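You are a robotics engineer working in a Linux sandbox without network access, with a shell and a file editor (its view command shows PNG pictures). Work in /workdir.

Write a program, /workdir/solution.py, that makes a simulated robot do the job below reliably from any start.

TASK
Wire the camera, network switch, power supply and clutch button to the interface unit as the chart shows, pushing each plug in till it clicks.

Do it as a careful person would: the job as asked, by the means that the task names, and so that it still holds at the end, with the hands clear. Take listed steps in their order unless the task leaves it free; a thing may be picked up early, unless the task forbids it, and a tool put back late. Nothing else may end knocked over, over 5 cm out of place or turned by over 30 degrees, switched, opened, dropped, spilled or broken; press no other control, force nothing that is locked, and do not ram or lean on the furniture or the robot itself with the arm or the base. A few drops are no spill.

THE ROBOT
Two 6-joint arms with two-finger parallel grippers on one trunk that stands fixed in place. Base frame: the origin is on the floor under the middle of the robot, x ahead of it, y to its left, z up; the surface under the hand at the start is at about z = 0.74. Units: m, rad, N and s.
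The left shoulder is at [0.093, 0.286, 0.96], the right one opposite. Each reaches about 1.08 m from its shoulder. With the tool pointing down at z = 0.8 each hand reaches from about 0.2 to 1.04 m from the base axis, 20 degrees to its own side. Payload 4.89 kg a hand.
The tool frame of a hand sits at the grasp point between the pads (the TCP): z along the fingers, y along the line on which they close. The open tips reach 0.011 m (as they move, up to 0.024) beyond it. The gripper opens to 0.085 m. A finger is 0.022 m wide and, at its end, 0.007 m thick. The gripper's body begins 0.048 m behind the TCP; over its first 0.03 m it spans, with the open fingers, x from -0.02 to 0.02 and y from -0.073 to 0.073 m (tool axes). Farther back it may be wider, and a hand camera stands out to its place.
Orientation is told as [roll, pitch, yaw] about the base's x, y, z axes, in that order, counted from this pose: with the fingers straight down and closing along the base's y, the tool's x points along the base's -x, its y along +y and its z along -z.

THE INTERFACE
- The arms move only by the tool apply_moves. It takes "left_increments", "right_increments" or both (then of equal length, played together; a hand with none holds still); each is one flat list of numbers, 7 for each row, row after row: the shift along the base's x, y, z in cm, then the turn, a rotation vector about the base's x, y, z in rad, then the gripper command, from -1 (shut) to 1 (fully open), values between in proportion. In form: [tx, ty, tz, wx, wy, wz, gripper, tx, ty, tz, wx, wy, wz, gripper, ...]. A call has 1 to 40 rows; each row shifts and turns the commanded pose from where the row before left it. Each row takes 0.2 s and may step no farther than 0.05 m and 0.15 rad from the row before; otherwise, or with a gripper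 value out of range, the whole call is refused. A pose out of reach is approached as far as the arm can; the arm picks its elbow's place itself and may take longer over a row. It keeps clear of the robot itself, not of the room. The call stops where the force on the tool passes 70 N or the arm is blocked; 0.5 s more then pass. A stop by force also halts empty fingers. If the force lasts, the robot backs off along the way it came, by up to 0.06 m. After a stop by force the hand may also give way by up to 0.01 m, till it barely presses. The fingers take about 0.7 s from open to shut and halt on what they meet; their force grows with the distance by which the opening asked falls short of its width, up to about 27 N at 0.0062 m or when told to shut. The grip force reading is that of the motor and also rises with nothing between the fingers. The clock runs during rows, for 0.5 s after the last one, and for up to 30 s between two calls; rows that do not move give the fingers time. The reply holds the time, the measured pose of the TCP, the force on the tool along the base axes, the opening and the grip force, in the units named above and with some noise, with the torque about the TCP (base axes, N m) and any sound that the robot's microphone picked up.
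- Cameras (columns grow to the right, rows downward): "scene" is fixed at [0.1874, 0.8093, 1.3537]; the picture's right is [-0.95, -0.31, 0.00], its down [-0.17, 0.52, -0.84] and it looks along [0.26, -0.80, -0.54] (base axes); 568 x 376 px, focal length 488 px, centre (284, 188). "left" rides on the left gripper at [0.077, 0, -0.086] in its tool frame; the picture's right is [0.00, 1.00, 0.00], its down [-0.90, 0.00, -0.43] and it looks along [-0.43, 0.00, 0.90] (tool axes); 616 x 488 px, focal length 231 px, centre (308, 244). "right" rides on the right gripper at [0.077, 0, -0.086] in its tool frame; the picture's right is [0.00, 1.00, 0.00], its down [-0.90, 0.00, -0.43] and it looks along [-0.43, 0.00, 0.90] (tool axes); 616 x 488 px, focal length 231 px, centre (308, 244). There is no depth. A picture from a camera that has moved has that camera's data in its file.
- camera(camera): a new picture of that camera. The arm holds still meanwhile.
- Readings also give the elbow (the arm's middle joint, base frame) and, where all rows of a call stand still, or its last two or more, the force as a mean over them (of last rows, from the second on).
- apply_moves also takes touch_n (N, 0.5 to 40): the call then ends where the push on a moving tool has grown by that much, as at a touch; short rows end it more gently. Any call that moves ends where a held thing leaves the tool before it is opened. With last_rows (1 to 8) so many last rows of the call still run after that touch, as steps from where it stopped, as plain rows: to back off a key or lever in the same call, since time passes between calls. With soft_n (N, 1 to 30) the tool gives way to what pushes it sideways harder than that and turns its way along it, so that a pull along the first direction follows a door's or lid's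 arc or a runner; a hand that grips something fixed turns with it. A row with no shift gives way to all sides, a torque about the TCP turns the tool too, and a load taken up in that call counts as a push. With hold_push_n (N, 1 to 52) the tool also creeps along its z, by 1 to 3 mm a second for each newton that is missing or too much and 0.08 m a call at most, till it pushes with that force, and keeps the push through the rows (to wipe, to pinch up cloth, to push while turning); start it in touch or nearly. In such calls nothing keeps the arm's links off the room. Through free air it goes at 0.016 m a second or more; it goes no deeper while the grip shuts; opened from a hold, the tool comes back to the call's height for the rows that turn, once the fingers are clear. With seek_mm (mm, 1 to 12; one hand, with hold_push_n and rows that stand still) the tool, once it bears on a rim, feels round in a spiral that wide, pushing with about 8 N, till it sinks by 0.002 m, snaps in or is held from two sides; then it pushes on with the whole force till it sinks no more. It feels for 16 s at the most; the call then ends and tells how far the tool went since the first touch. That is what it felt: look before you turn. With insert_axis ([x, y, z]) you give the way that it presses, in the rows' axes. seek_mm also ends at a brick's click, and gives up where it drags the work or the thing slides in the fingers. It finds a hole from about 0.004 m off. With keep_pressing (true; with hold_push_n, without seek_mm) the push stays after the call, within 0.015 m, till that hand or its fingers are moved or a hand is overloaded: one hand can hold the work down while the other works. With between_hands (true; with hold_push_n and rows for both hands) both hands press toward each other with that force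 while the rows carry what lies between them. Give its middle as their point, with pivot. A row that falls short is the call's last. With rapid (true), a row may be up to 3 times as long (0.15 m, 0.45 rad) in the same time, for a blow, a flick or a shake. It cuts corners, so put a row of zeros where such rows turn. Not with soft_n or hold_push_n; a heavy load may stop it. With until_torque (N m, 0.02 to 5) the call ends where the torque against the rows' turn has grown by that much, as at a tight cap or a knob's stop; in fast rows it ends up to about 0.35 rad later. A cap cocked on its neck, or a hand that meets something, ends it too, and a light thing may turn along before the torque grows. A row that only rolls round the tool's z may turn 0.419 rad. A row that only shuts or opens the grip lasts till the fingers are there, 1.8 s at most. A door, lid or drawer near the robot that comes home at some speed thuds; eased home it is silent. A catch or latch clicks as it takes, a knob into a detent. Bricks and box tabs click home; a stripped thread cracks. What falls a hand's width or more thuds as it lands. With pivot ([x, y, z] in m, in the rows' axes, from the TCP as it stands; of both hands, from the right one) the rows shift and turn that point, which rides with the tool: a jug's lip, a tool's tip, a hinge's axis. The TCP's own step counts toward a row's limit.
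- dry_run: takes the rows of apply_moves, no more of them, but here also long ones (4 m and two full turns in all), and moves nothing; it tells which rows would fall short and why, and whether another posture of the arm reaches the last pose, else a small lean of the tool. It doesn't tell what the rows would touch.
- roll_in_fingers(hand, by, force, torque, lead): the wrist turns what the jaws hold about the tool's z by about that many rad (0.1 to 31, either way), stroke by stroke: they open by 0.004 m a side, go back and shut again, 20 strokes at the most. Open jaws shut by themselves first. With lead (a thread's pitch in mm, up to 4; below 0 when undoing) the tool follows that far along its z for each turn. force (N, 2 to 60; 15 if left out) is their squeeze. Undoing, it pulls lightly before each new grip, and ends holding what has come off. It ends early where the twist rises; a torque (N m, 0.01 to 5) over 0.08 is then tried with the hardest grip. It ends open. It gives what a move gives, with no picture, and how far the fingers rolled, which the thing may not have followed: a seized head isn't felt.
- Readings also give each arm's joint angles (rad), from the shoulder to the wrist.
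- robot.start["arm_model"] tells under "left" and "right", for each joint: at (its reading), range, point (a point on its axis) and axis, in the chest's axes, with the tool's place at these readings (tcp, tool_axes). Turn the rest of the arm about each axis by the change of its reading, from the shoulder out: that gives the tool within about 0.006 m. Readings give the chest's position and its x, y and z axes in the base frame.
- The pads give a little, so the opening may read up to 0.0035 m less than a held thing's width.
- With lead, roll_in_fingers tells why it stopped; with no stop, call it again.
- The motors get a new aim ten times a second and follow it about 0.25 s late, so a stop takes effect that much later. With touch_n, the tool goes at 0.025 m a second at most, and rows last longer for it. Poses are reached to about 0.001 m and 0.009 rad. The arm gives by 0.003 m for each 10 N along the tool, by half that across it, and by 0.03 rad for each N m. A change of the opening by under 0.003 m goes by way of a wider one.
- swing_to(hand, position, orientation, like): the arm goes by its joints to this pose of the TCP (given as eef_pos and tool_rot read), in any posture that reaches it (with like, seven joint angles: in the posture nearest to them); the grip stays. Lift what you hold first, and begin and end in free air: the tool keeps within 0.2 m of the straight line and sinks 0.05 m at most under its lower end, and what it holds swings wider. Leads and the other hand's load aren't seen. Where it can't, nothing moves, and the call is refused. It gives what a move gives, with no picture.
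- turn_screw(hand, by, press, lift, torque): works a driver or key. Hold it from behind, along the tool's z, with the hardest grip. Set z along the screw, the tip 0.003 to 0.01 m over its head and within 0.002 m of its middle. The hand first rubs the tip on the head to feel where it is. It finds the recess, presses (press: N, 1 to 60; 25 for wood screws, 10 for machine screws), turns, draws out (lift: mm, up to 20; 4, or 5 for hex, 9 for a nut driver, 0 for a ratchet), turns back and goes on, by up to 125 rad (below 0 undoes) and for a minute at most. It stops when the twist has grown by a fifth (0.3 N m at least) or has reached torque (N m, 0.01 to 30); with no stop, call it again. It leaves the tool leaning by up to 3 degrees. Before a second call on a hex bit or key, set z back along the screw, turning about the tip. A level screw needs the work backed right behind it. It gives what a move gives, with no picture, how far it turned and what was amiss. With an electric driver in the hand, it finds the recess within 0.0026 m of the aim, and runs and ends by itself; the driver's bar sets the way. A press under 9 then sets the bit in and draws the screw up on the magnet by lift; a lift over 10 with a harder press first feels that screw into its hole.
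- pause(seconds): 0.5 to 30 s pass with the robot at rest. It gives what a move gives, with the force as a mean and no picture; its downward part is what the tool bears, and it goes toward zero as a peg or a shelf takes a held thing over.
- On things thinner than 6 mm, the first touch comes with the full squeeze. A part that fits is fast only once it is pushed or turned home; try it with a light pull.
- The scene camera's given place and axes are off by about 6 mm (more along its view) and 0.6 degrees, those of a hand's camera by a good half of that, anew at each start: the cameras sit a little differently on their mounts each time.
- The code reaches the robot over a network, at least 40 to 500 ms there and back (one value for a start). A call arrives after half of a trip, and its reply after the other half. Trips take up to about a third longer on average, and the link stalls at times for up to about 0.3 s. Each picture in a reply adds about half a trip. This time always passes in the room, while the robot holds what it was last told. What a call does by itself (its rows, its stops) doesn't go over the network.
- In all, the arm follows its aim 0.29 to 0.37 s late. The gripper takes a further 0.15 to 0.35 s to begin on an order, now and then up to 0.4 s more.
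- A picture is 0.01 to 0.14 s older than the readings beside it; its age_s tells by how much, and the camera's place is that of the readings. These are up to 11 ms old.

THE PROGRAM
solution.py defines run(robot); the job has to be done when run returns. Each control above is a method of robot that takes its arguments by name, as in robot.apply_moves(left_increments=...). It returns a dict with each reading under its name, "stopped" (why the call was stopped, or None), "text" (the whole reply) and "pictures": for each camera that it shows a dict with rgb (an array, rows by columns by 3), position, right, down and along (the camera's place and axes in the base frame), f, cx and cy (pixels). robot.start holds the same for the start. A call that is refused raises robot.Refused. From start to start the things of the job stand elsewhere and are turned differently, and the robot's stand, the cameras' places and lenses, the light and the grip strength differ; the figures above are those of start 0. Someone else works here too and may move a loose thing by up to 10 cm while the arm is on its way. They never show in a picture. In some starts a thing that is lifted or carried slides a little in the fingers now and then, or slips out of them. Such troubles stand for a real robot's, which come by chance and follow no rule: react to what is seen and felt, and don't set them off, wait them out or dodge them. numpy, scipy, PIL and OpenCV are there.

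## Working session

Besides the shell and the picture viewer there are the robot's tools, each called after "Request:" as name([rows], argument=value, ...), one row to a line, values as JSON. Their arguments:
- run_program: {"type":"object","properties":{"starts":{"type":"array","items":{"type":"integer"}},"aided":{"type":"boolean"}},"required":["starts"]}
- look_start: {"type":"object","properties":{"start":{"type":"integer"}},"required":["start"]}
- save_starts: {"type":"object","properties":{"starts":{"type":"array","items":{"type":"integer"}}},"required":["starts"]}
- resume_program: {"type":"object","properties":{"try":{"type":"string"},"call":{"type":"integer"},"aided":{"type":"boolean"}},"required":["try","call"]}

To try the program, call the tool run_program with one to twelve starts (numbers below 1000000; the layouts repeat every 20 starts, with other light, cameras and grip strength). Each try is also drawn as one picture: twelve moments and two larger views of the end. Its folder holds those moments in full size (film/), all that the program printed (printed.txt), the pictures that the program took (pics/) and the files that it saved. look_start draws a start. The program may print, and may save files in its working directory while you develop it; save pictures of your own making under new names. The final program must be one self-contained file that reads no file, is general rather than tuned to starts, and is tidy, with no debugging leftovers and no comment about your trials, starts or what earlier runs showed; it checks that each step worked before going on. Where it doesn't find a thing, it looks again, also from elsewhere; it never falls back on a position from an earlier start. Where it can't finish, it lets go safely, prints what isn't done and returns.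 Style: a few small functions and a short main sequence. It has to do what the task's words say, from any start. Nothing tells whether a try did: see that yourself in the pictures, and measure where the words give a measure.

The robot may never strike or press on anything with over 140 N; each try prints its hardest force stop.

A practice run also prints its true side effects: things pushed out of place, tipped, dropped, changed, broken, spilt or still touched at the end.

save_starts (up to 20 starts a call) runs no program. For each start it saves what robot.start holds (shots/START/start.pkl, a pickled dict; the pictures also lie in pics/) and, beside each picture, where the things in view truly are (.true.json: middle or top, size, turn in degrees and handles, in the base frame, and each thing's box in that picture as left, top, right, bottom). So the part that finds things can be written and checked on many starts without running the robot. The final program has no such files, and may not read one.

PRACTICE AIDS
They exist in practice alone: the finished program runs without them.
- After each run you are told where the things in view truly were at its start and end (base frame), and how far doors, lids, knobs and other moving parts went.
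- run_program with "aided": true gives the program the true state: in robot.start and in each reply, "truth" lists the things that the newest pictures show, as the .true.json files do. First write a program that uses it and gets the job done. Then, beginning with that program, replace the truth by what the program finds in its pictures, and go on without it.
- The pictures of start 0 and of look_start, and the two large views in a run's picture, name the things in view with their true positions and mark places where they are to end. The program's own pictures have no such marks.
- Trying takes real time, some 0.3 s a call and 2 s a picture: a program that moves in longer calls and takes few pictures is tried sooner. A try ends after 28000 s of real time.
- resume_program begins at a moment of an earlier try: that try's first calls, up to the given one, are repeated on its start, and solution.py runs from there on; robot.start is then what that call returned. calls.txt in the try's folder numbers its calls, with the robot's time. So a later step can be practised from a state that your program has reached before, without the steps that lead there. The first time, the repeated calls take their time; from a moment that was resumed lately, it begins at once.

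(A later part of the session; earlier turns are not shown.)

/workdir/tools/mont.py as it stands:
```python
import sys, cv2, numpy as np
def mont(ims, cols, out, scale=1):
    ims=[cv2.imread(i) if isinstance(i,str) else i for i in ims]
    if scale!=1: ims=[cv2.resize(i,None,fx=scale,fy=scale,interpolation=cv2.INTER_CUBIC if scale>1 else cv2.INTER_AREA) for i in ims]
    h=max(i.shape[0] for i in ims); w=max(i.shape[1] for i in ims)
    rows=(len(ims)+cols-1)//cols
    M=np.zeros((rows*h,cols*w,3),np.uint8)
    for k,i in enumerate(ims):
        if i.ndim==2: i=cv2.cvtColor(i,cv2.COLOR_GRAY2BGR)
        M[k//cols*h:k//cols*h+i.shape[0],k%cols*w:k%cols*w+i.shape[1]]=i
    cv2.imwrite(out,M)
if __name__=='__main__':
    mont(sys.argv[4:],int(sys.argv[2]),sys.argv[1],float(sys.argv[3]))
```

View /workdir/v/a.png

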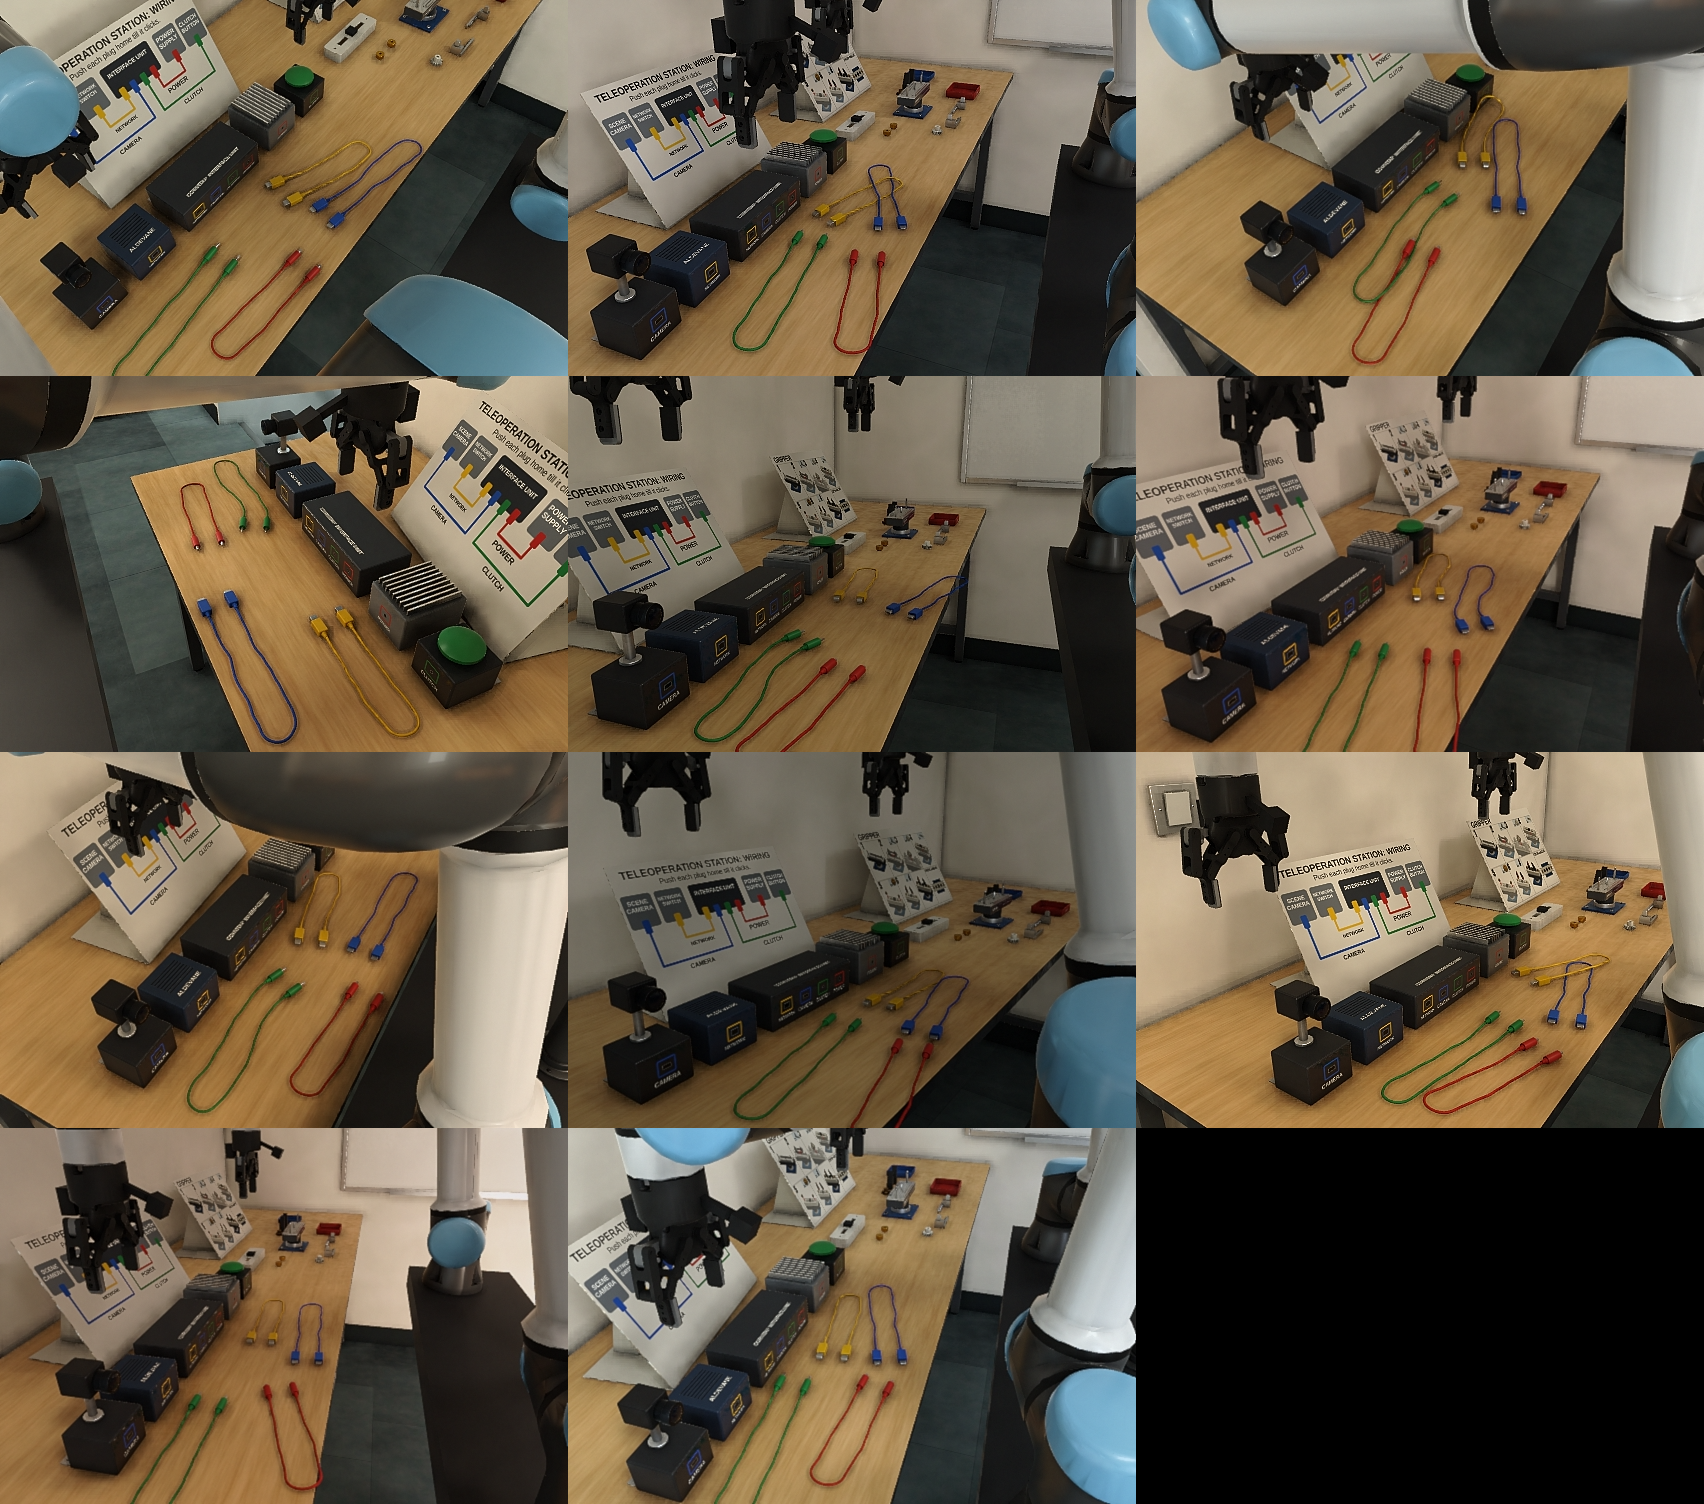

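Request:
look_start(start=13)

```text
time_s: 0.0
left_eef_pos: [0.5791, 0.4086, 1.0388]
left_tool_rot: [0.0, 0.0, 0.0]
left_contact_force: [0.2, -0.1, 0.6]
left_torque: [-0.02, 0.02, 0.0]
left_opening: 0.0854
left_grasp_force: 0.1
left_joint angles: [-0.239, 0.054, 0.0, 1.782, 1.838, 1.571, -0.239]
left_elbow: [0.0854, 0.4158, 1.3813]
right_eef_pos: [0.5542, -0.0835, 1.0431]
right_tool_rot: [0.0, 0.0, 0.0]
right_contact_force: [0.5, 0.2, 0.3]
right_torque: [-0.03, 0.02, -0.02]
right_opening: 0.0852
right_grasp_force: 0.0
right_joint angles: [0.372, 0.239, 0.0, 1.559, 1.798, 1.571, 0.372]
right_elbow: [0.151, -0.3758, 1.3721]
chest position: [-0.0001, 0.0001, 0.96]
chest axes: [[1.0, -0.0002, 0.0], [0.0002, 1.0, 0.0], [0.0, 0.0, 1.0]]
pictures: runs/002_start13/pics/000_scene.png, runs/002_start13/pics/000_right.png, runs/002_start13/pics/000_left.png
```

```bash
cd /workdir; cat shots/13/pics/000_scene.true.json; echo; python3 - <<'E'
import cv2
from tools.mont import mont
a=cv2.imread('shots/10/pics/000_scene.png')[0:340,20:440]
b=cv2.imread('shots/18/pics/000_scene.png')[80:370,60:440]
mont([a,b],2,'v/a.png',2.3)
E
```

```text
{"time_s": 0.0, "things": [{"name": "blue lead", "centre": [0.382, -0.087, 0.743], "corners": [[0.4, -0.204, 0.742], [0.407, 0.052, 0.747], [0.357, 0.051, 0.747], [0.362, -0.209, 0.742]], "top_z": 0.747, "box": [208, 232, 297, 368]}, {"name": "blue plug", "centre": [0.407, 0.074, 0.747], "size": [0.018, 0.014, 0.049], "yaw": 0.0, "tilt": 90, "foot_top_z": [0.74, 0.754], "box": [224, 214, 239, 234]}, {"name": "blue plug", "centre": [0.357, 0.074, 0.747], "size": [0.018, 0.014, 0.049], "yaw": 0.0, "tilt": 90, "foot_top_z": [0.74, 0.754], "box": [197, 222, 212, 242]}, {"name": "yellow lead", "centre": [0.545, -0.183, 0.743], "corners": [[0.567,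 -0.271, 0.742], [0.569, -0.075, 0.747], [0.52, -0.075, 0.747], [0.528, -0.274, 0.742]], "top_z": 0.747, "box": [326, 251, 420, 361]}, {"name": "yellow plug", "centre": [0.569, -0.05, 0.747], "size": [0.018, 0.014, 0.053], "yaw": 0.0, "tilt": 90, "foot_top_z": [0.74, 0.754], "box": [335, 230, 354, 253]}, {"name": "yellow plug", "centre": [0.519, -0.05, 0.747], "size": [0.018, 0.014, 0.053], "yaw": 0.0, "tilt": 90, "foot_top_z": [0.74, 0.754], "box": [309, 239, 328, 263]}, {"name": "red lead", "centre": [0.439, 0.385, 0.743], "corners": [[0.473, 0.47, 0.742], [0.434, 0.476, 0.742], [0.4, 0.28, 0.747], [0.45, 0.274, 0.747]], "top_z": 0.747, "box": [180, 107, 218, 158]}, {"name": "red plug", "centre": [0.447, 0.251, 0.747], "size": [0.014, 0.014, 0.05], "yaw": 173.0, "tilt": 90, "foot_top_z": [0.74, 0.754], "box": [215, 154, 225, 170]}, {"name": "red plug", "centre": [0.397, 0.257, 0.747], "size": [0.014, 0.014, 0.05], "yaw": 173.0, "tilt": 90, "foot_top_z": [0.74, 0.754], "box": [191, 158, 201, 175]}, {"name": "green lead", "centre": [0.553, 0.423, 0.743], "corners": [[0.563, 0.276, 0.747], [0.572, 0.545, 0.742], [0.538, 0.547, 0.742], [0.518, 0.298, 0.747]], "top_z": 0.747, "box": [214, 84, 268, 140]}, {"name": "green plug", "centre": [0.552, 0.253, 0.747], "size": [0.014, 0.014, 0.054], "yaw": 154.0, "tilt": 90, "foot_top_z": [0.74, 0.754], "box": [263, 140, 270, 156]}, {"name": "green plug", "centre": [0.507, 0.276, 0.747], "size": [0.014, 0.014, 0.054], "yaw": 154.0, "tilt": 90, "foot_top_z": [0.74, 0.754], "box": [239, 140, 247, 156]}, {"name": "wiring chart", "centre": [0.873, -0.046, 0.873], "size": [0.42, 0.193, 0.265], "yaw": -100.0, "tilt": 0, "foot_top_z": [0.74, 1.005], "box": [391, 14, 568, 288]}]}
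```

View /workdir/v/a.png

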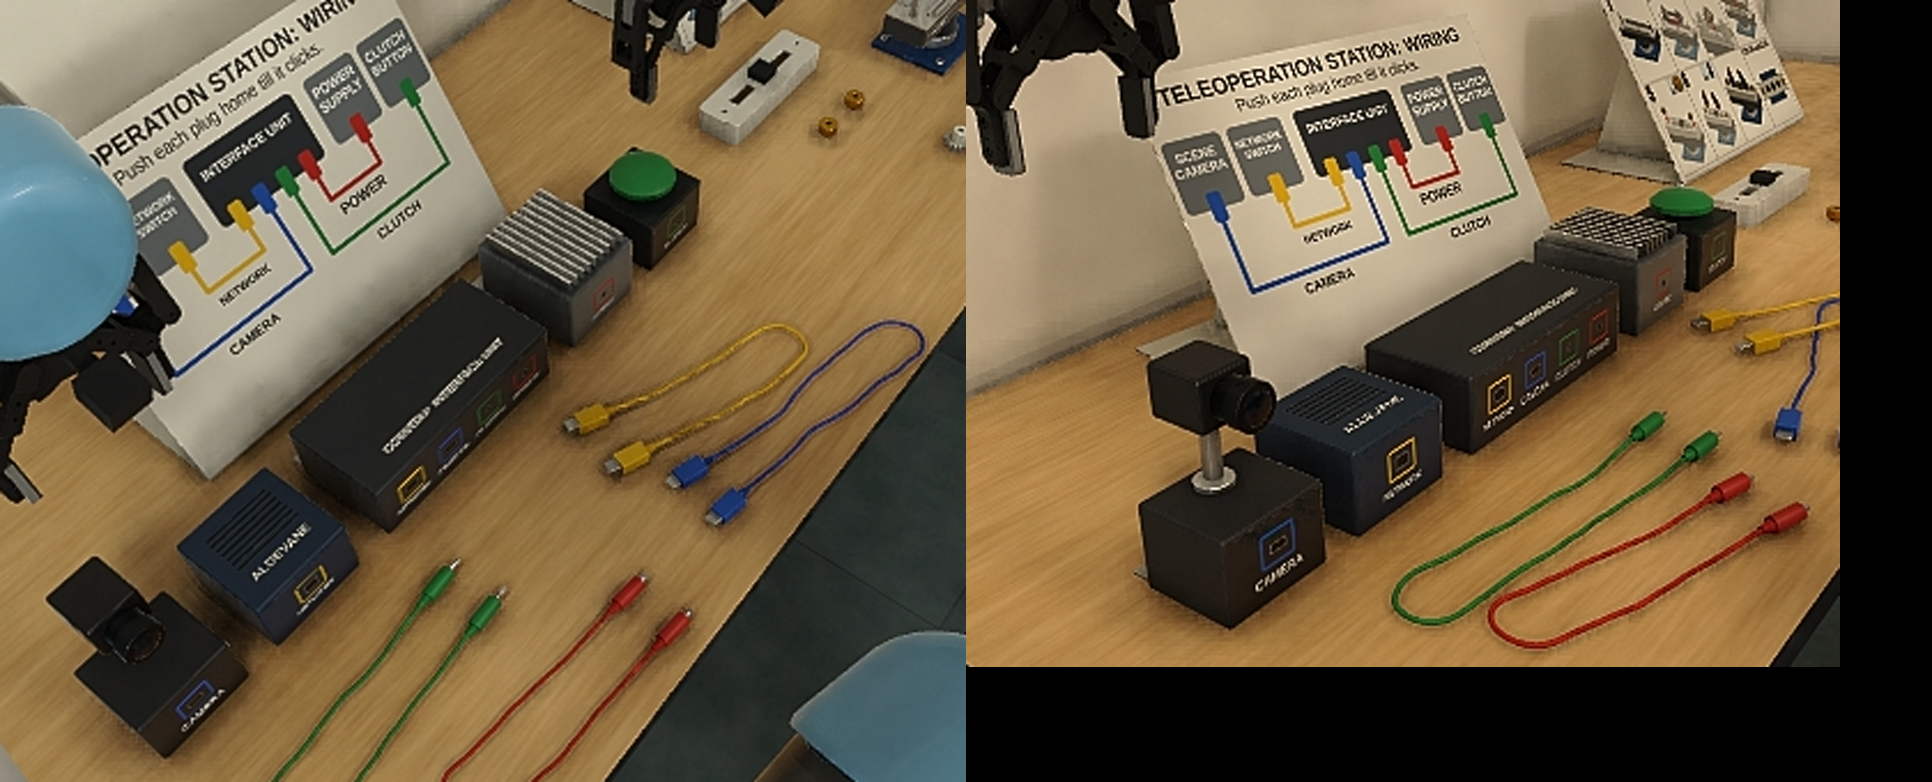

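```bash
cd /workdir; python3 tools/mont.py v/a.png 3 1.2 runs/002_start13/pics/000_{scene,left,right}.png; ls runs/002_start13/ runs/002_start13/pics
```

```text
runs/002_start13/:
pics

runs/002_start13/pics:
000_left.json
000_left.png
000_right.json
000_right.png
000_scene.json
000_scene.png
```

View /workdir/v/a.png

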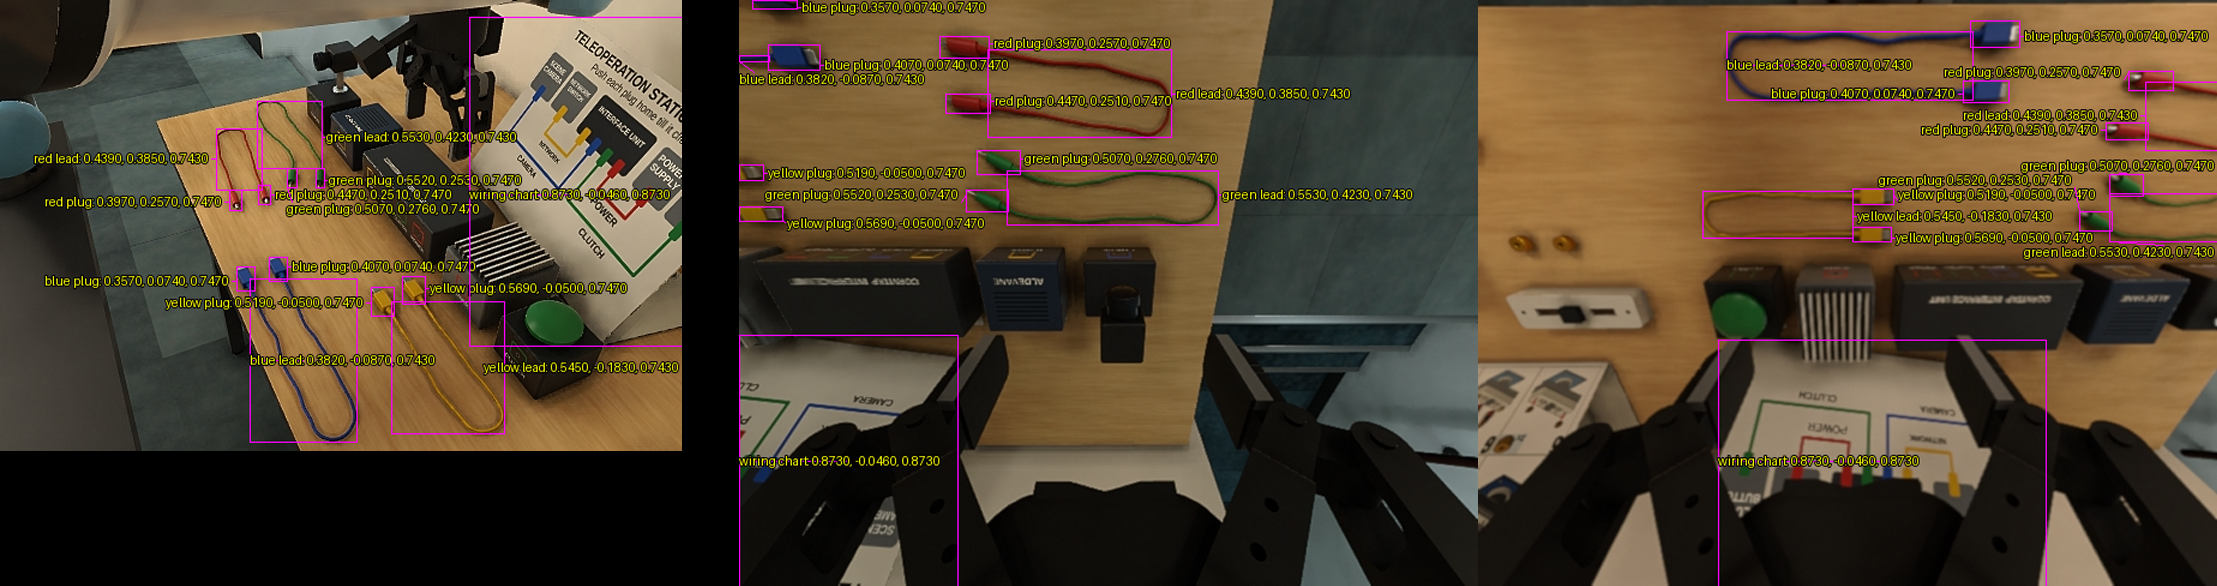

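```bash
cd /workdir; cat > tools/base.py <<'E'
import numpy as np, cv2, time, pickle
from scipy.spatial.transform import Rotation as Rot
R0 = np.diag([-1.0, 1.0, -1.0])
def ori(yaw=0.0, lean=0.0, roll=0.0):
    return Rot.from_euler('xyz', [roll, -lean, yaw]).as_matrix() @ R0
class Arm:
    def __init__(s, robot, side):
        s.robot, s.side, s.grip = robot, side, 1.0
        s.take(robot.start)
    def take(s, r):
        s.r = r
        s.p = np.array(r[s.side+'_eef_pos'])
        s.R = Rot.from_euler('xyz', r[s.side+'_tool_rot']).as_matrix() @ R0
        return r
    def rows(s, p, R, grip, step=0.04, turn=0.13, p0=None, R0_=None):
        p0 = s.p if p0 is None else p0
        R0_ = s.R if R0_ is None else R0_
        d = np.array(p)-p0; w = Rot.from_matrix(R @ R0_.T).as_rotvec()
        n = int(max(1, np.ceil(np.linalg.norm(d)/step), np.ceil(np.linalg.norm(w)/turn)))
        return [[*(d*100/n), *(w/n), grip]]*n
    def go(s, p, R=None, grip=None, step=0.04, still=0, **kw):
        if grip is not None: s.grip = grip
        rows = s.rows(p, s.R if R is None else R, s.grip, step) + [[0]*6+[s.grip]]*still
        t=time.time()
        r = s.take(s.robot.apply_moves(**{s.side+'_increments': [float(x) for row in rows for x in row]}, **kw))
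        print('go', s.side, np.round(p,4), '->', s.p, r[s.side+'_tool_rot'], 'F', r[s.side+'_contact_force'], 'open', r[s.side+'_opening'], r['stopped'], list(r['pictures']), 'real %.1f'%(time.time()-t), 't', r['time_s'])
        return r
    def look(s):
        t=time.time()
        r = s.take(s.robot.camera(camera=s.side))
        print('look', list(r['pictures']), 'real %.1f'%(time.time()-t))
        return r['pictures'][s.side]
E
cat tools/base.py > solution.py; cat >> solution.py <<'E'
def run(robot):
    L, R = Arm(robot,'left'), Arm(robot,'right')
    r=R.go([0.45,-0.08,0.90], ori(0,0.6)); print(r['text']); print(r.keys())
    R.look()
    for y in (-0.16,-0.08,0.02,0.10):
        R.go([0.53,y,0.83], ori(0,0.6)); R.look()
    R.go([0.45,-0.2,1.0], ori(0,0.0))
    for y in (0.42,0.29,0.17):
        L.go([0.53,y,0.83], ori(0,0.6)); L.look()
    L.go([0.40,0.10,0.80], ori(0,0.0)); L.look()
    L.go([0.51,0.13,0.80], ori(0,0.0)); r=L.look()
    print(L.r['text'])
E
```

```text
(no output)
```

Request:
run_program(starts=[0], aided=true)

```text
start 0: the program crashed; ended at 2 s after 2 calls; force stops 0; side effects: none; picture: runs/003_start0/film.png
truly, at the start (base frame, m): blue lead middle [0.416, -0.094, 0.743]; blue plug middle [0.387, 0.067, 0.747], turned 19.0 degrees; blue plug middle [0.339, 0.05, 0.747], turned 19.0 degrees; yellow lead middle [0.495, -0.057, 0.743]; yellow plug middle [0.499, 0.079, 0.747], turned 9.0 degrees; yellow plug middle [0.449, 0.071, 0.747], turned 9.0 degrees; red lead middle [0.376, 0.281, 0.743]; red plug middle [0.391, 0.148, 0.747], turned 176.0 degrees; red plug middle [0.341, 0.151, 0.747], turned 176.0 degrees; green lead middle [0.5, 0.353, 0.743]; green plug middle [0.539, 0.192, 0.747],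 turned -175.0 degrees; green plug middle [0.489, 0.187, 0.747], turned -175.0 degrees
truly, at the end (base frame, m): blue lead middle [0.416, -0.094, 0.743]; blue plug middle [0.387, 0.067, 0.747], turned 19.0 degrees; blue plug middle [0.339, 0.05, 0.747], turned 19.0 degrees; yellow lead middle [0.495, -0.057, 0.743]; yellow plug middle [0.499, 0.079, 0.747], turned 9.0 degrees; yellow plug middle [0.449, 0.071, 0.747], turned 9.0 degrees; red lead middle [0.376, 0.281, 0.743]; red plug middle [0.391, 0.148, 0.747], turned 176.0 degrees; red plug middle [0.341, 0.151, 0.747], turned 176.0 degrees; green lead middle [0.5, 0.353, 0.743]; green plug middle [0.539, 0.192, 0.747], turned -175.0 degrees; green plug middle [0.489, 0.187, 0.747], turned -175.0 degrees; wiring chart middle [0.837, 0.067, 0.873], turned -84.0 degrees
go right [ 0.45 -0.08  0.9 ] -> [ 0.4504 -0.0781  0.9024] [0.0, -0.599, 0.0] F [-0.2, -0.6, -0.3] open 0.085 None [] real 1.3 t 2.0
time_s: 2.0
left_eef_pos: [0.5219, 0.397, 1.0558]
left_tool_rot: [0.0, 0.0, 0.0]
left_contact_force: [0.7, -0.5, 0.2]
left_torque: [-0.02, 0.0, -0.02]
left_opening: 0.0853
left_grasp_force: 0.1
left_joint angles: [-0.244, -0.094, 0.0, 1.883, 1.789, 1.571, -0.244]
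left_elbow: [0.0228, 0.4049, 1.384]
right_eef_pos: [0.4504, -0.0781, 0.9024]
right_tool_rot: [0.0, -0.599, 0.0]
right_contact_force: [-0.2, -0.6, -0.3]
right_torque: [0.03, -0.01, -0.02]
right_opening: 0.085
right_grasp_force: 0.0
right_joint angles: [0.611, 0.218, 0.0, 2.313, 3.042, 1.901, 0.525]
right_elbow: [0.1315, -0.3595, 1.3749]
right joints allow a turn about the tool's z of: [2.443, -3.491]
chest position: [-0.0, 0.0, 0.96]
chest axes: [[1.0, 0.0, -0.0001], [0.0, 1.0, 0.0], [0.0001, 0.0, 1.0]]
dict_keys(['stopped', 'text', 'time_s', 'left_eef_pos', 'left_tool_rot', 'left_contact_force', 'left_torque', 'left_opening', 'left_grasp_force', 'left_joint angles', 'left_elbow', 'right_eef_pos', 'right_tool_rot', 'right_contact_force', 'right_torque', 'right_opening', 'right_grasp_force', 'right_joint angles', 'right_elbow', "right joints allow a turn about the tool's z of", 'chest position', 'chest axes', 'truth', 'pictures'])
Traceback (most recent call last):
  File "solution.py", line 36, in run
    R.look()
    ~~~~~~^^
  File "solution.py", line 30, in look
    r = s.take(s.robot.camera(camera=s.side))
  File "solution.py", line 12, in take
    s.p = np.array(r[s.side+'_eef_pos'])
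                   ~^^^^^^^^^^^^^^^^^^^
KeyError: 'right_eef_pos'
```

Request:
run_program(starts=[0], aided=true)

```text
start 0: the program ran to its end; ended at 20 s after 21 calls; force stops 0; side effects: none; picture: runs/004_start0/film.png
truly, at the start (base frame, m): blue lead middle [0.416, -0.094, 0.743]; blue plug middle [0.387, 0.067, 0.747], turned 19.0 degrees; blue plug middle [0.339, 0.05, 0.747], turned 19.0 degrees; yellow lead middle [0.495, -0.057, 0.743]; yellow plug middle [0.499, 0.079, 0.747], turned 9.0 degrees; yellow plug middle [0.449, 0.071, 0.747], turned 9.0 degrees; red lead middle [0.376, 0.281, 0.743]; red plug middle [0.391, 0.148, 0.747], turned 176.0 degrees; red plug middle [0.341, 0.151, 0.747], turned 176.0 degrees; green lead middle [0.5, 0.353, 0.743]; green plug middle [0.539, 0.192, 0.747], turned -175.0 degrees; green plug middle [0.489, 0.187, 0.747], turned -175.0 degrees
truly, at the end (base frame, m): blue lead middle [0.416, -0.094, 0.743]; blue plug middle [0.387, 0.067, 0.747], turned 19.0 degrees; blue plug middle [0.339, 0.05, 0.747], turned 19.0 degrees; yellow lead middle [0.495, -0.057, 0.743]; yellow plug middle [0.499, 0.079, 0.747], turned 9.0 degrees; yellow plug middle [0.449, 0.071, 0.747], turned 9.0 degrees; red lead middle [0.376, 0.281, 0.743]; red plug middle [0.391, 0.148, 0.747], turned 176.0 degrees; red plug middle [0.341, 0.151, 0.747], turned 176.0 degrees; green lead middle [0.5, 0.353, 0.743]; green plug middle [0.539, 0.192, 0.747], turned -175.0 degrees; green plug middle [0.489, 0.187, 0.747], turned -175.0 degrees; wiring chart middle [0.837, 0.067, 0.873], turned -84.0 degrees; thumb nut middle [0.53, -0.48, 0.747], turned -90.0 degrees; gear cover middle [0.63, -0.49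, 0.76], turned -90.0 degrees; thumb nut middle [0.53, -0.54, 0.747], turned -90.0 degrees
8
go right [ 0.53 -0.08  0.83] -> [ 0.5294 -0.0797  0.8287] [0.0, -0.606, -0.002] F [0.4, -0.1, 0.9] open 0.085 None [] real 0.6 t 5.2
look ['stopped', 'text', 'taken', 'truth', 'pictures'] taken real 0.9
go right [0.53 0.02 0.83] -> [0.5299 0.0188 0.8305] [-0.002, -0.606, -0.002] F [0.1, 0.4, 0.5] open 0.085 None [] real 0.6 t 6.7
look ['stopped', 'text', 'taken', 'truth', 'pictures'] taken real 0.9
go right [0.53 0.1  0.83] -> [0.5296 0.0995 0.8289] [0.002, -0.594, 0.001] F [-0.7, 0.0, -0.9] open 0.085 None [] real 0.7 t 8.3
look ['stopped', 'text', 'taken', 'truth', 'pictures'] taken real 0.9
go right [ 0.45 -0.2   1.  ] -> [ 0.4493 -0.2012  0.9972] [0.007, -0.005, -0.002] F [-0.4, 0.9, 0.1] open 0.085 None [] real 1.2 t 11.1
go left [0.53 0.42 0.83] -> [0.5295 0.4182 0.8316] [0.0, -0.6, 0.0] F [0.3, -0.1, 0.4] open 0.0853 None [] real 1.0 t 13.2
look ['stopped', 'text', 'taken', 'truth', 'pictures'] taken real 1.0
go left [0.53 0.29 0.83] -> [0.5279 0.2916 0.8305] [0.002, -0.599, 0.0] F [-0.5, 0.0, 0.3] open 0.0853 None [] real 0.7 t 14.9
look ['stopped', 'text', 'taken', 'truth', 'pictures'] taken real 0.8
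go left [0.53 0.17 0.83] -> [0.5318 0.1713 0.8298] [0.002, -0.599, 0.0] F [-1.0, -0.1, 0.6] open 0.0853 None [] real 0.8 t 16.6
look ['stopped', 'text', 'taken', 'truth', 'pictures'] taken real 0.8
go left [0.4 0.1 0.8] -> [0.403  0.0996 0.7986] [-0.003, -0.009, 0.002] F [0.0, -0.3, 0.2] open 0.0853 None [] real 0.9 t 18.6
look ['stopped', 'text', 'taken', 'truth', 'pictures'] taken real 0.8
go left [0.51 0.13 0.8 ] -> [0.5122 0.1296 0.8008] [0.0, 0.007, 0.0] F [-0.3, -0.6, -0.2] open 0.0853 None [] real 0.6 t 20.1
look ['stopped', 'text', 'taken', 'truth', 'pictures'] taken real 0.8
time_s: 20.1
left_eef_pos: [0.5122, 0.1296, 0.8008]
left_tool_rot: [0.0, 0.007, 0.0]
left_contact_force: [-0.3, -0.6, -0.2]
left_torque: [-0.01, 0.04, -0.03]
left_opening: 0.0853
left_grasp_force: 0.1
left_joint angles: [0.318, 0.422, 0.0, 2.035, 2.452, 1.567, 0.318]
left_elbow: [0.2214, 0.3593, 1.3481]
right_eef_pos: [0.4495, -0.2011, 0.9973]
right_tool_rot: [0.004, -0.004, -0.002]
right_contact_force: [-0.5, 0.4, -0.1]
right_torque: [-0.02, 0.0, 0.0]
right_opening: 0.085
right_grasp_force: 0.1
right_joint angles: [0.206, -0.094, 0.0, 2.042, 1.951, 1.569, 0.208]
right_elbow: [0.0221, -0.4209, 1.3814]
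left joints allow a turn about the tool's z of: [3.316, -2.618]
chest position: [0.0001, 0.0, 0.96]
chest axes: [[1.0, 0.0, -0.0001], [0.0, 1.0, 0.0], [0.0001, 0.0, 1.0]]
```

```bash
cd /workdir; ls runs/004_start0/pics; python3 tools/mont.py v/a.png 3 1 $(ls runs/004_start0/pics/*.png | grep -v 000_ | head -9)
```

```text
000_left.json
000_left.png
000_right.json
000_right.png
000_scene.json
000_scene.png
002_right.json
002_right.png
004_right.json
004_right.png
007_right.json
007_right.png
009_right.json
009_right.png
011_right.json
011_right.png
015_left.json
015_left.png
017_left.json
017_left.png
020_left.json
020_left.png
022_left.json
022_left.png
024_left.json
024_left.png
```

View /workdir/v/a.png

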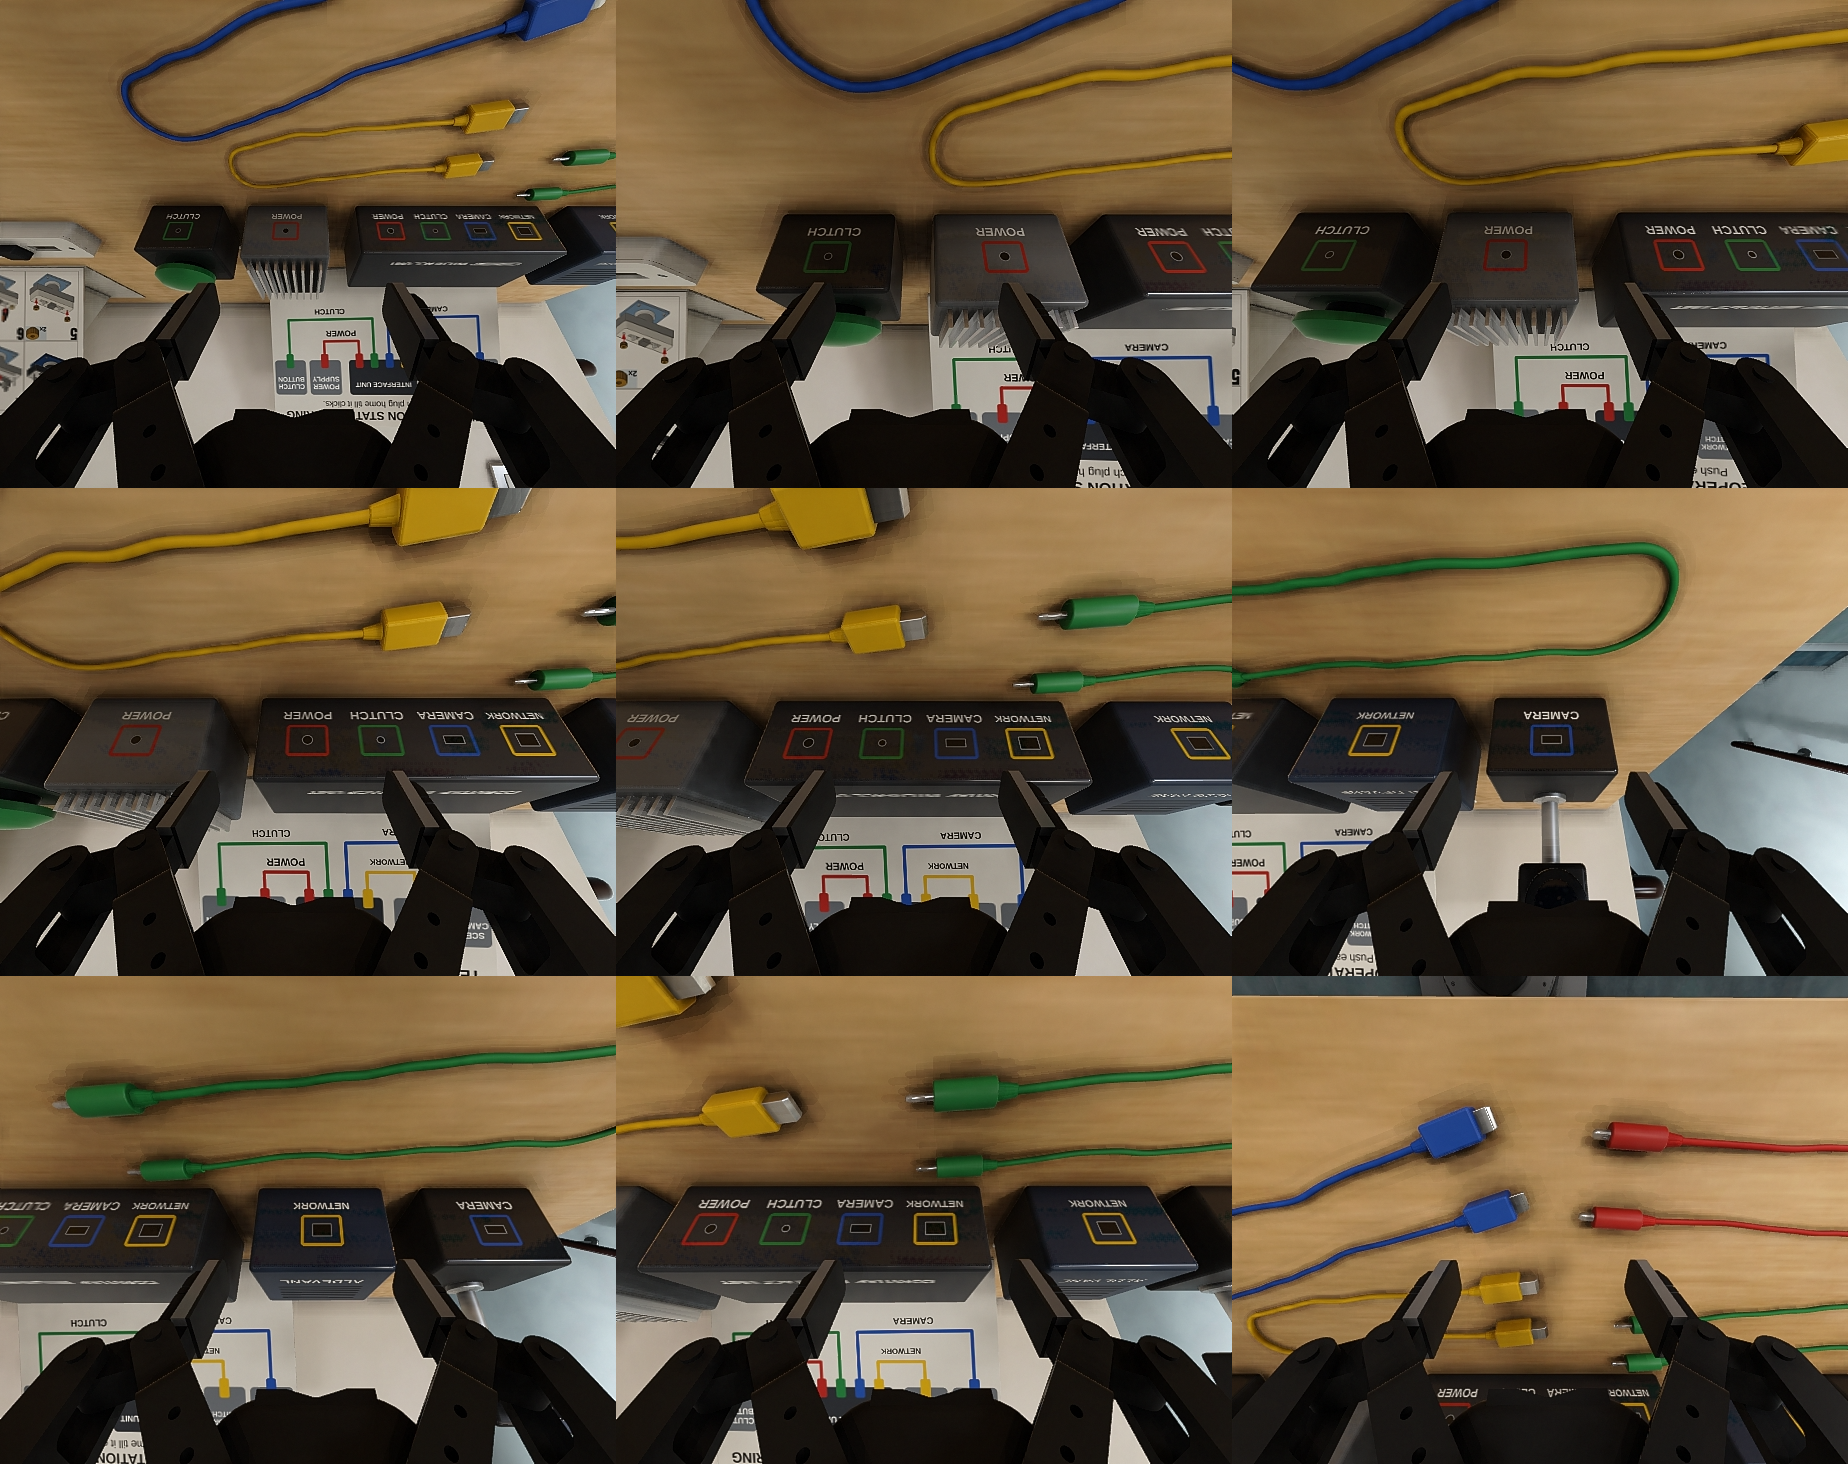

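```bash
cd /workdir; cat > tools/pic.py <<'E'
import json, cv2, numpy as np
def load(path):
    path=path.replace('.png','').replace('.json','')
    d=json.load(open(path+'.json'))
    for k in ('position','right','down','along'): d[k]=np.array(d[k])
    d['rgb']=cv2.imread(path+'.png')[:,:,::-1].copy()
    return d
def proj(c,P):
    P=np.asarray(P,float)-c['position']; z=P@c['along']
    return np.stack([c['cx']+c['f']*(P@c['right'])/z, c['cy']+c['f']*(P@c['down'])/z],-1)
def ray(c,uv):
    uv=np.asarray(uv,float)
    return c['along']+((uv[...,0:1]-c['cx'])/c['f'])*c['right']+((uv[...,1:2]-c['cy'])/c['f'])*c['down']
def tri(obs):
    A=np.zeros((3,3)); b=np.zeros(3)
    for c,uv in obs:
        d=ray(c,uv); d/=np.linalg.norm(d); M=np.eye(3)-np.outer(d,d); A+=M; b+=M@c['position']
    P=np.linalg.solve(A,b)
    return P,[np.round(proj(c,P)-uv,1) for c,uv in obs]
def warp(c,o,u,v,w,h,res):
    a,b=np.meshgrid(np.arange(w)*res,np.arange(h)*res)
    uv=proj(c,np.asarray(o)+a[...,None]*np.asarray(u)+b[...,None]*np.asarray(v)).astype(np.float32)
    return cv2.remap(c['rgb'],uv[...,0],uv[...,1],cv2.INTER_CUBIC)
E
python3 - <<'E'
import cv2
from tools.mont import mont
from tools.pic import *
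P='runs/004_start0/pics/'
c={k:load(P+k) for k in ('002_right','004_right','007_right','009_right','011_right','015_left','017_left','020_left','022_left','024_left')}
print('clutch',tri([(c['002_right'],(178,231)),(c['004_right'],(828-616,256)),(c['007_right'],(1329-1232,254))]))
print('psu',tri([(c['002_right'],(285,231)),(c['004_right'],(1005-616,256)),(c['007_right'],(1505-1232,254)),(c['009_right'],(135,740-488))]))
print('i red',tri([(c['002_right'],(390,231)),(c['004_right'],(1176-616,256)),(c['007_right'],(1678-1232,254)),(c['009_right'],(307,740-488)),(c['011_right'],(808-616,743-488))]))
print('i green',tri([(c['002_right'],(435,231)),(c['007_right'],(1752-1232,254)),(c['009_right'],(381,740-488)),(c['011_right'],(882-616,743-488))]))
print('i blue',tri([(c['002_right'],(480,231)),(c['007_right'],(1826-1232,254)),(c['009_right'],(454,740-488)),(c['011_right'],(956-616,743-488))]))
print('i yel',tri([(c['002_right'],(525,231)),(c['009_right'],(527,740-488)),(c['011_right'],(1029-616,743-488))]))
print('i yel',tri([(c['017_left'],(150,1230-976)),(c['020_left'],(935-616,1228-976))]))
print('sw',tri([(c['015_left'],(1373-1232,740-488)),(c['017_left'],(321,1230-976)),(c['020_left'],(1108-616,1228-976))]))
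print('cam',tri([(c['015_left'],(1551-1232,740-488)),(c['017_left'],(495,1230-976))]))
mont([c['009_right']['rgb'][100:320,250:600,::-1],c['024_left']['rgb'][60:280,130:480,::-1],c['022_left']['rgb'][100:320,150:500,::-1],c['020_left']['rgb'][70:290,60:410,::-1]],2,'v/a.png',2.7)
E
```

```text
clutch (array([ 0.56362024, -0.22876818,  0.78062462]), [array([ 0. , -0.7]), array([-0.4,  0.3]), array([0.4, 0.9])])
psu (array([ 0.56240112, -0.10357134,  0.7811889 ]), [array([ 0.4, -0.8]), array([-0.7,  0.3]), array([0.2, 0.9]), array([-0.4,  0.1])])
i red (array([0.56298026, 0.01850584, 0.78083062]), [array([ 0.3, -0.6]), array([-0.5,  0.4]), array([-0.1,  0.8]), array([0. , 0.1]), array([-0.1, -0.3])])
i green (array([0.56310916, 0.07089741, 0.78078827]), [array([ 0.2, -0.5]), array([-0.3,  0.8]), array([-0.3,  0.2]), array([ 0.1, -0.1])])
i blue (array([0.56314462, 0.12321383, 0.7807282 ]), [array([ 0. , -0.5]), array([-0.5,  0.8]), array([0.3, 0.2]), array([-0.1, -0.1])])
i yel (array([0.56339342, 0.1753969 , 0.78074831]), [array([-0.4, -0.3]), array([0.6, 0.4]), array([0.1, 0.1])])
i yel (array([0.5621716 , 0.17969307, 0.78185406]), [array([ 0. , -0.1]), array([-0. ,  0.1])])
sw (array([0.56256992, 0.30062532, 0.78167719]), [array([ 0.5, -0.2]), array([-0.7, -0. ]), array([0.6, 0.3])])
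cam (array([0.56368581, 0.42628409, 0.78110359]), [array([ 0., -0.]), array([-0.,  0.])])
```

View /workdir/v/a.png

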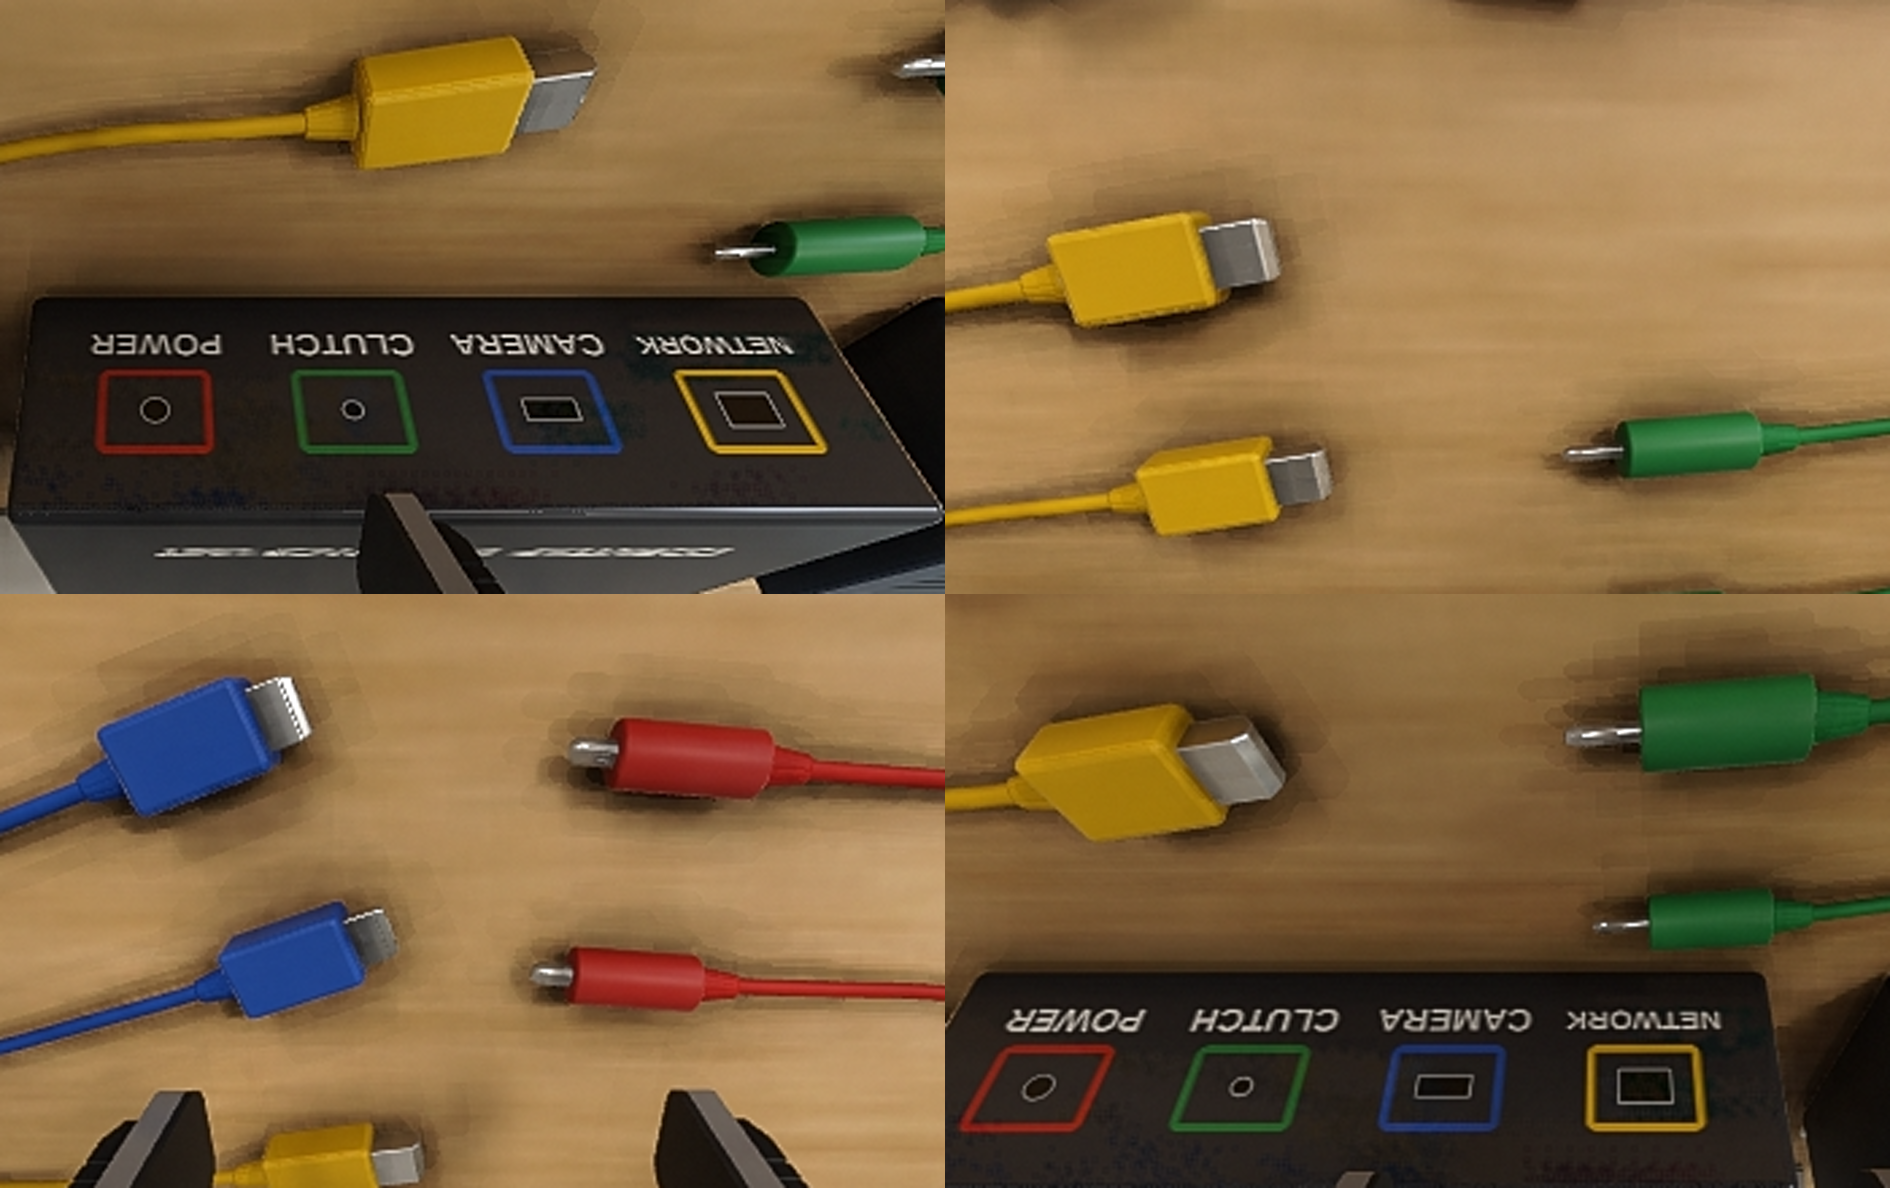

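```bash
cd /workdir; python3 - <<'E'
import cv2
from tools.mont import mont
from tools.pic import *
P='runs/004_start0/pics/'
c={k:load(P+k) for k in ('002_right','004_right','007_right','009_right','011_right','015_left','017_left','020_left','022_left','024_left')}
def grid(im,step):
    im=im[:,:,::-1].copy()
    for x in range(0,im.shape[1],step):
        for y in range(0,im.shape[0],step):
            cv2.circle(im,(x,y),1,(255,255,0),-1)
    return im
a=grid(warp(c['011_right'],(0.563,0.22,0.83),(0,-1,0),(0,0,-1),1300,500,0.0002),50)
b=grid(warp(c['015_left'],(0.563,0.50,0.93),(0,-1,0),(0,0,-1),1300,1000,0.0002),50)
cv2.imwrite('v/a.png',np.vstack([a,b]))
ims=[]
for k,x,y,yaw in (('022_left',0.339,0.05,19),('022_left',0.341,0.151,176),('024_left',0.449,0.071,9),('024_left',0.489,0.187,-175)):
    t=np.radians(yaw+90); u=np.array([np.cos(t),np.sin(t),0]); v=np.array([np.sin(t),-np.cos(t),0])
    ims.append(grid(warp(c[k],np.array([x,y,0.747])-0.04*u-0.02*v,u,v,800,400,0.0001),50))
mont(ims,2,'v/b.png')
E
```

```text
(no output)
```

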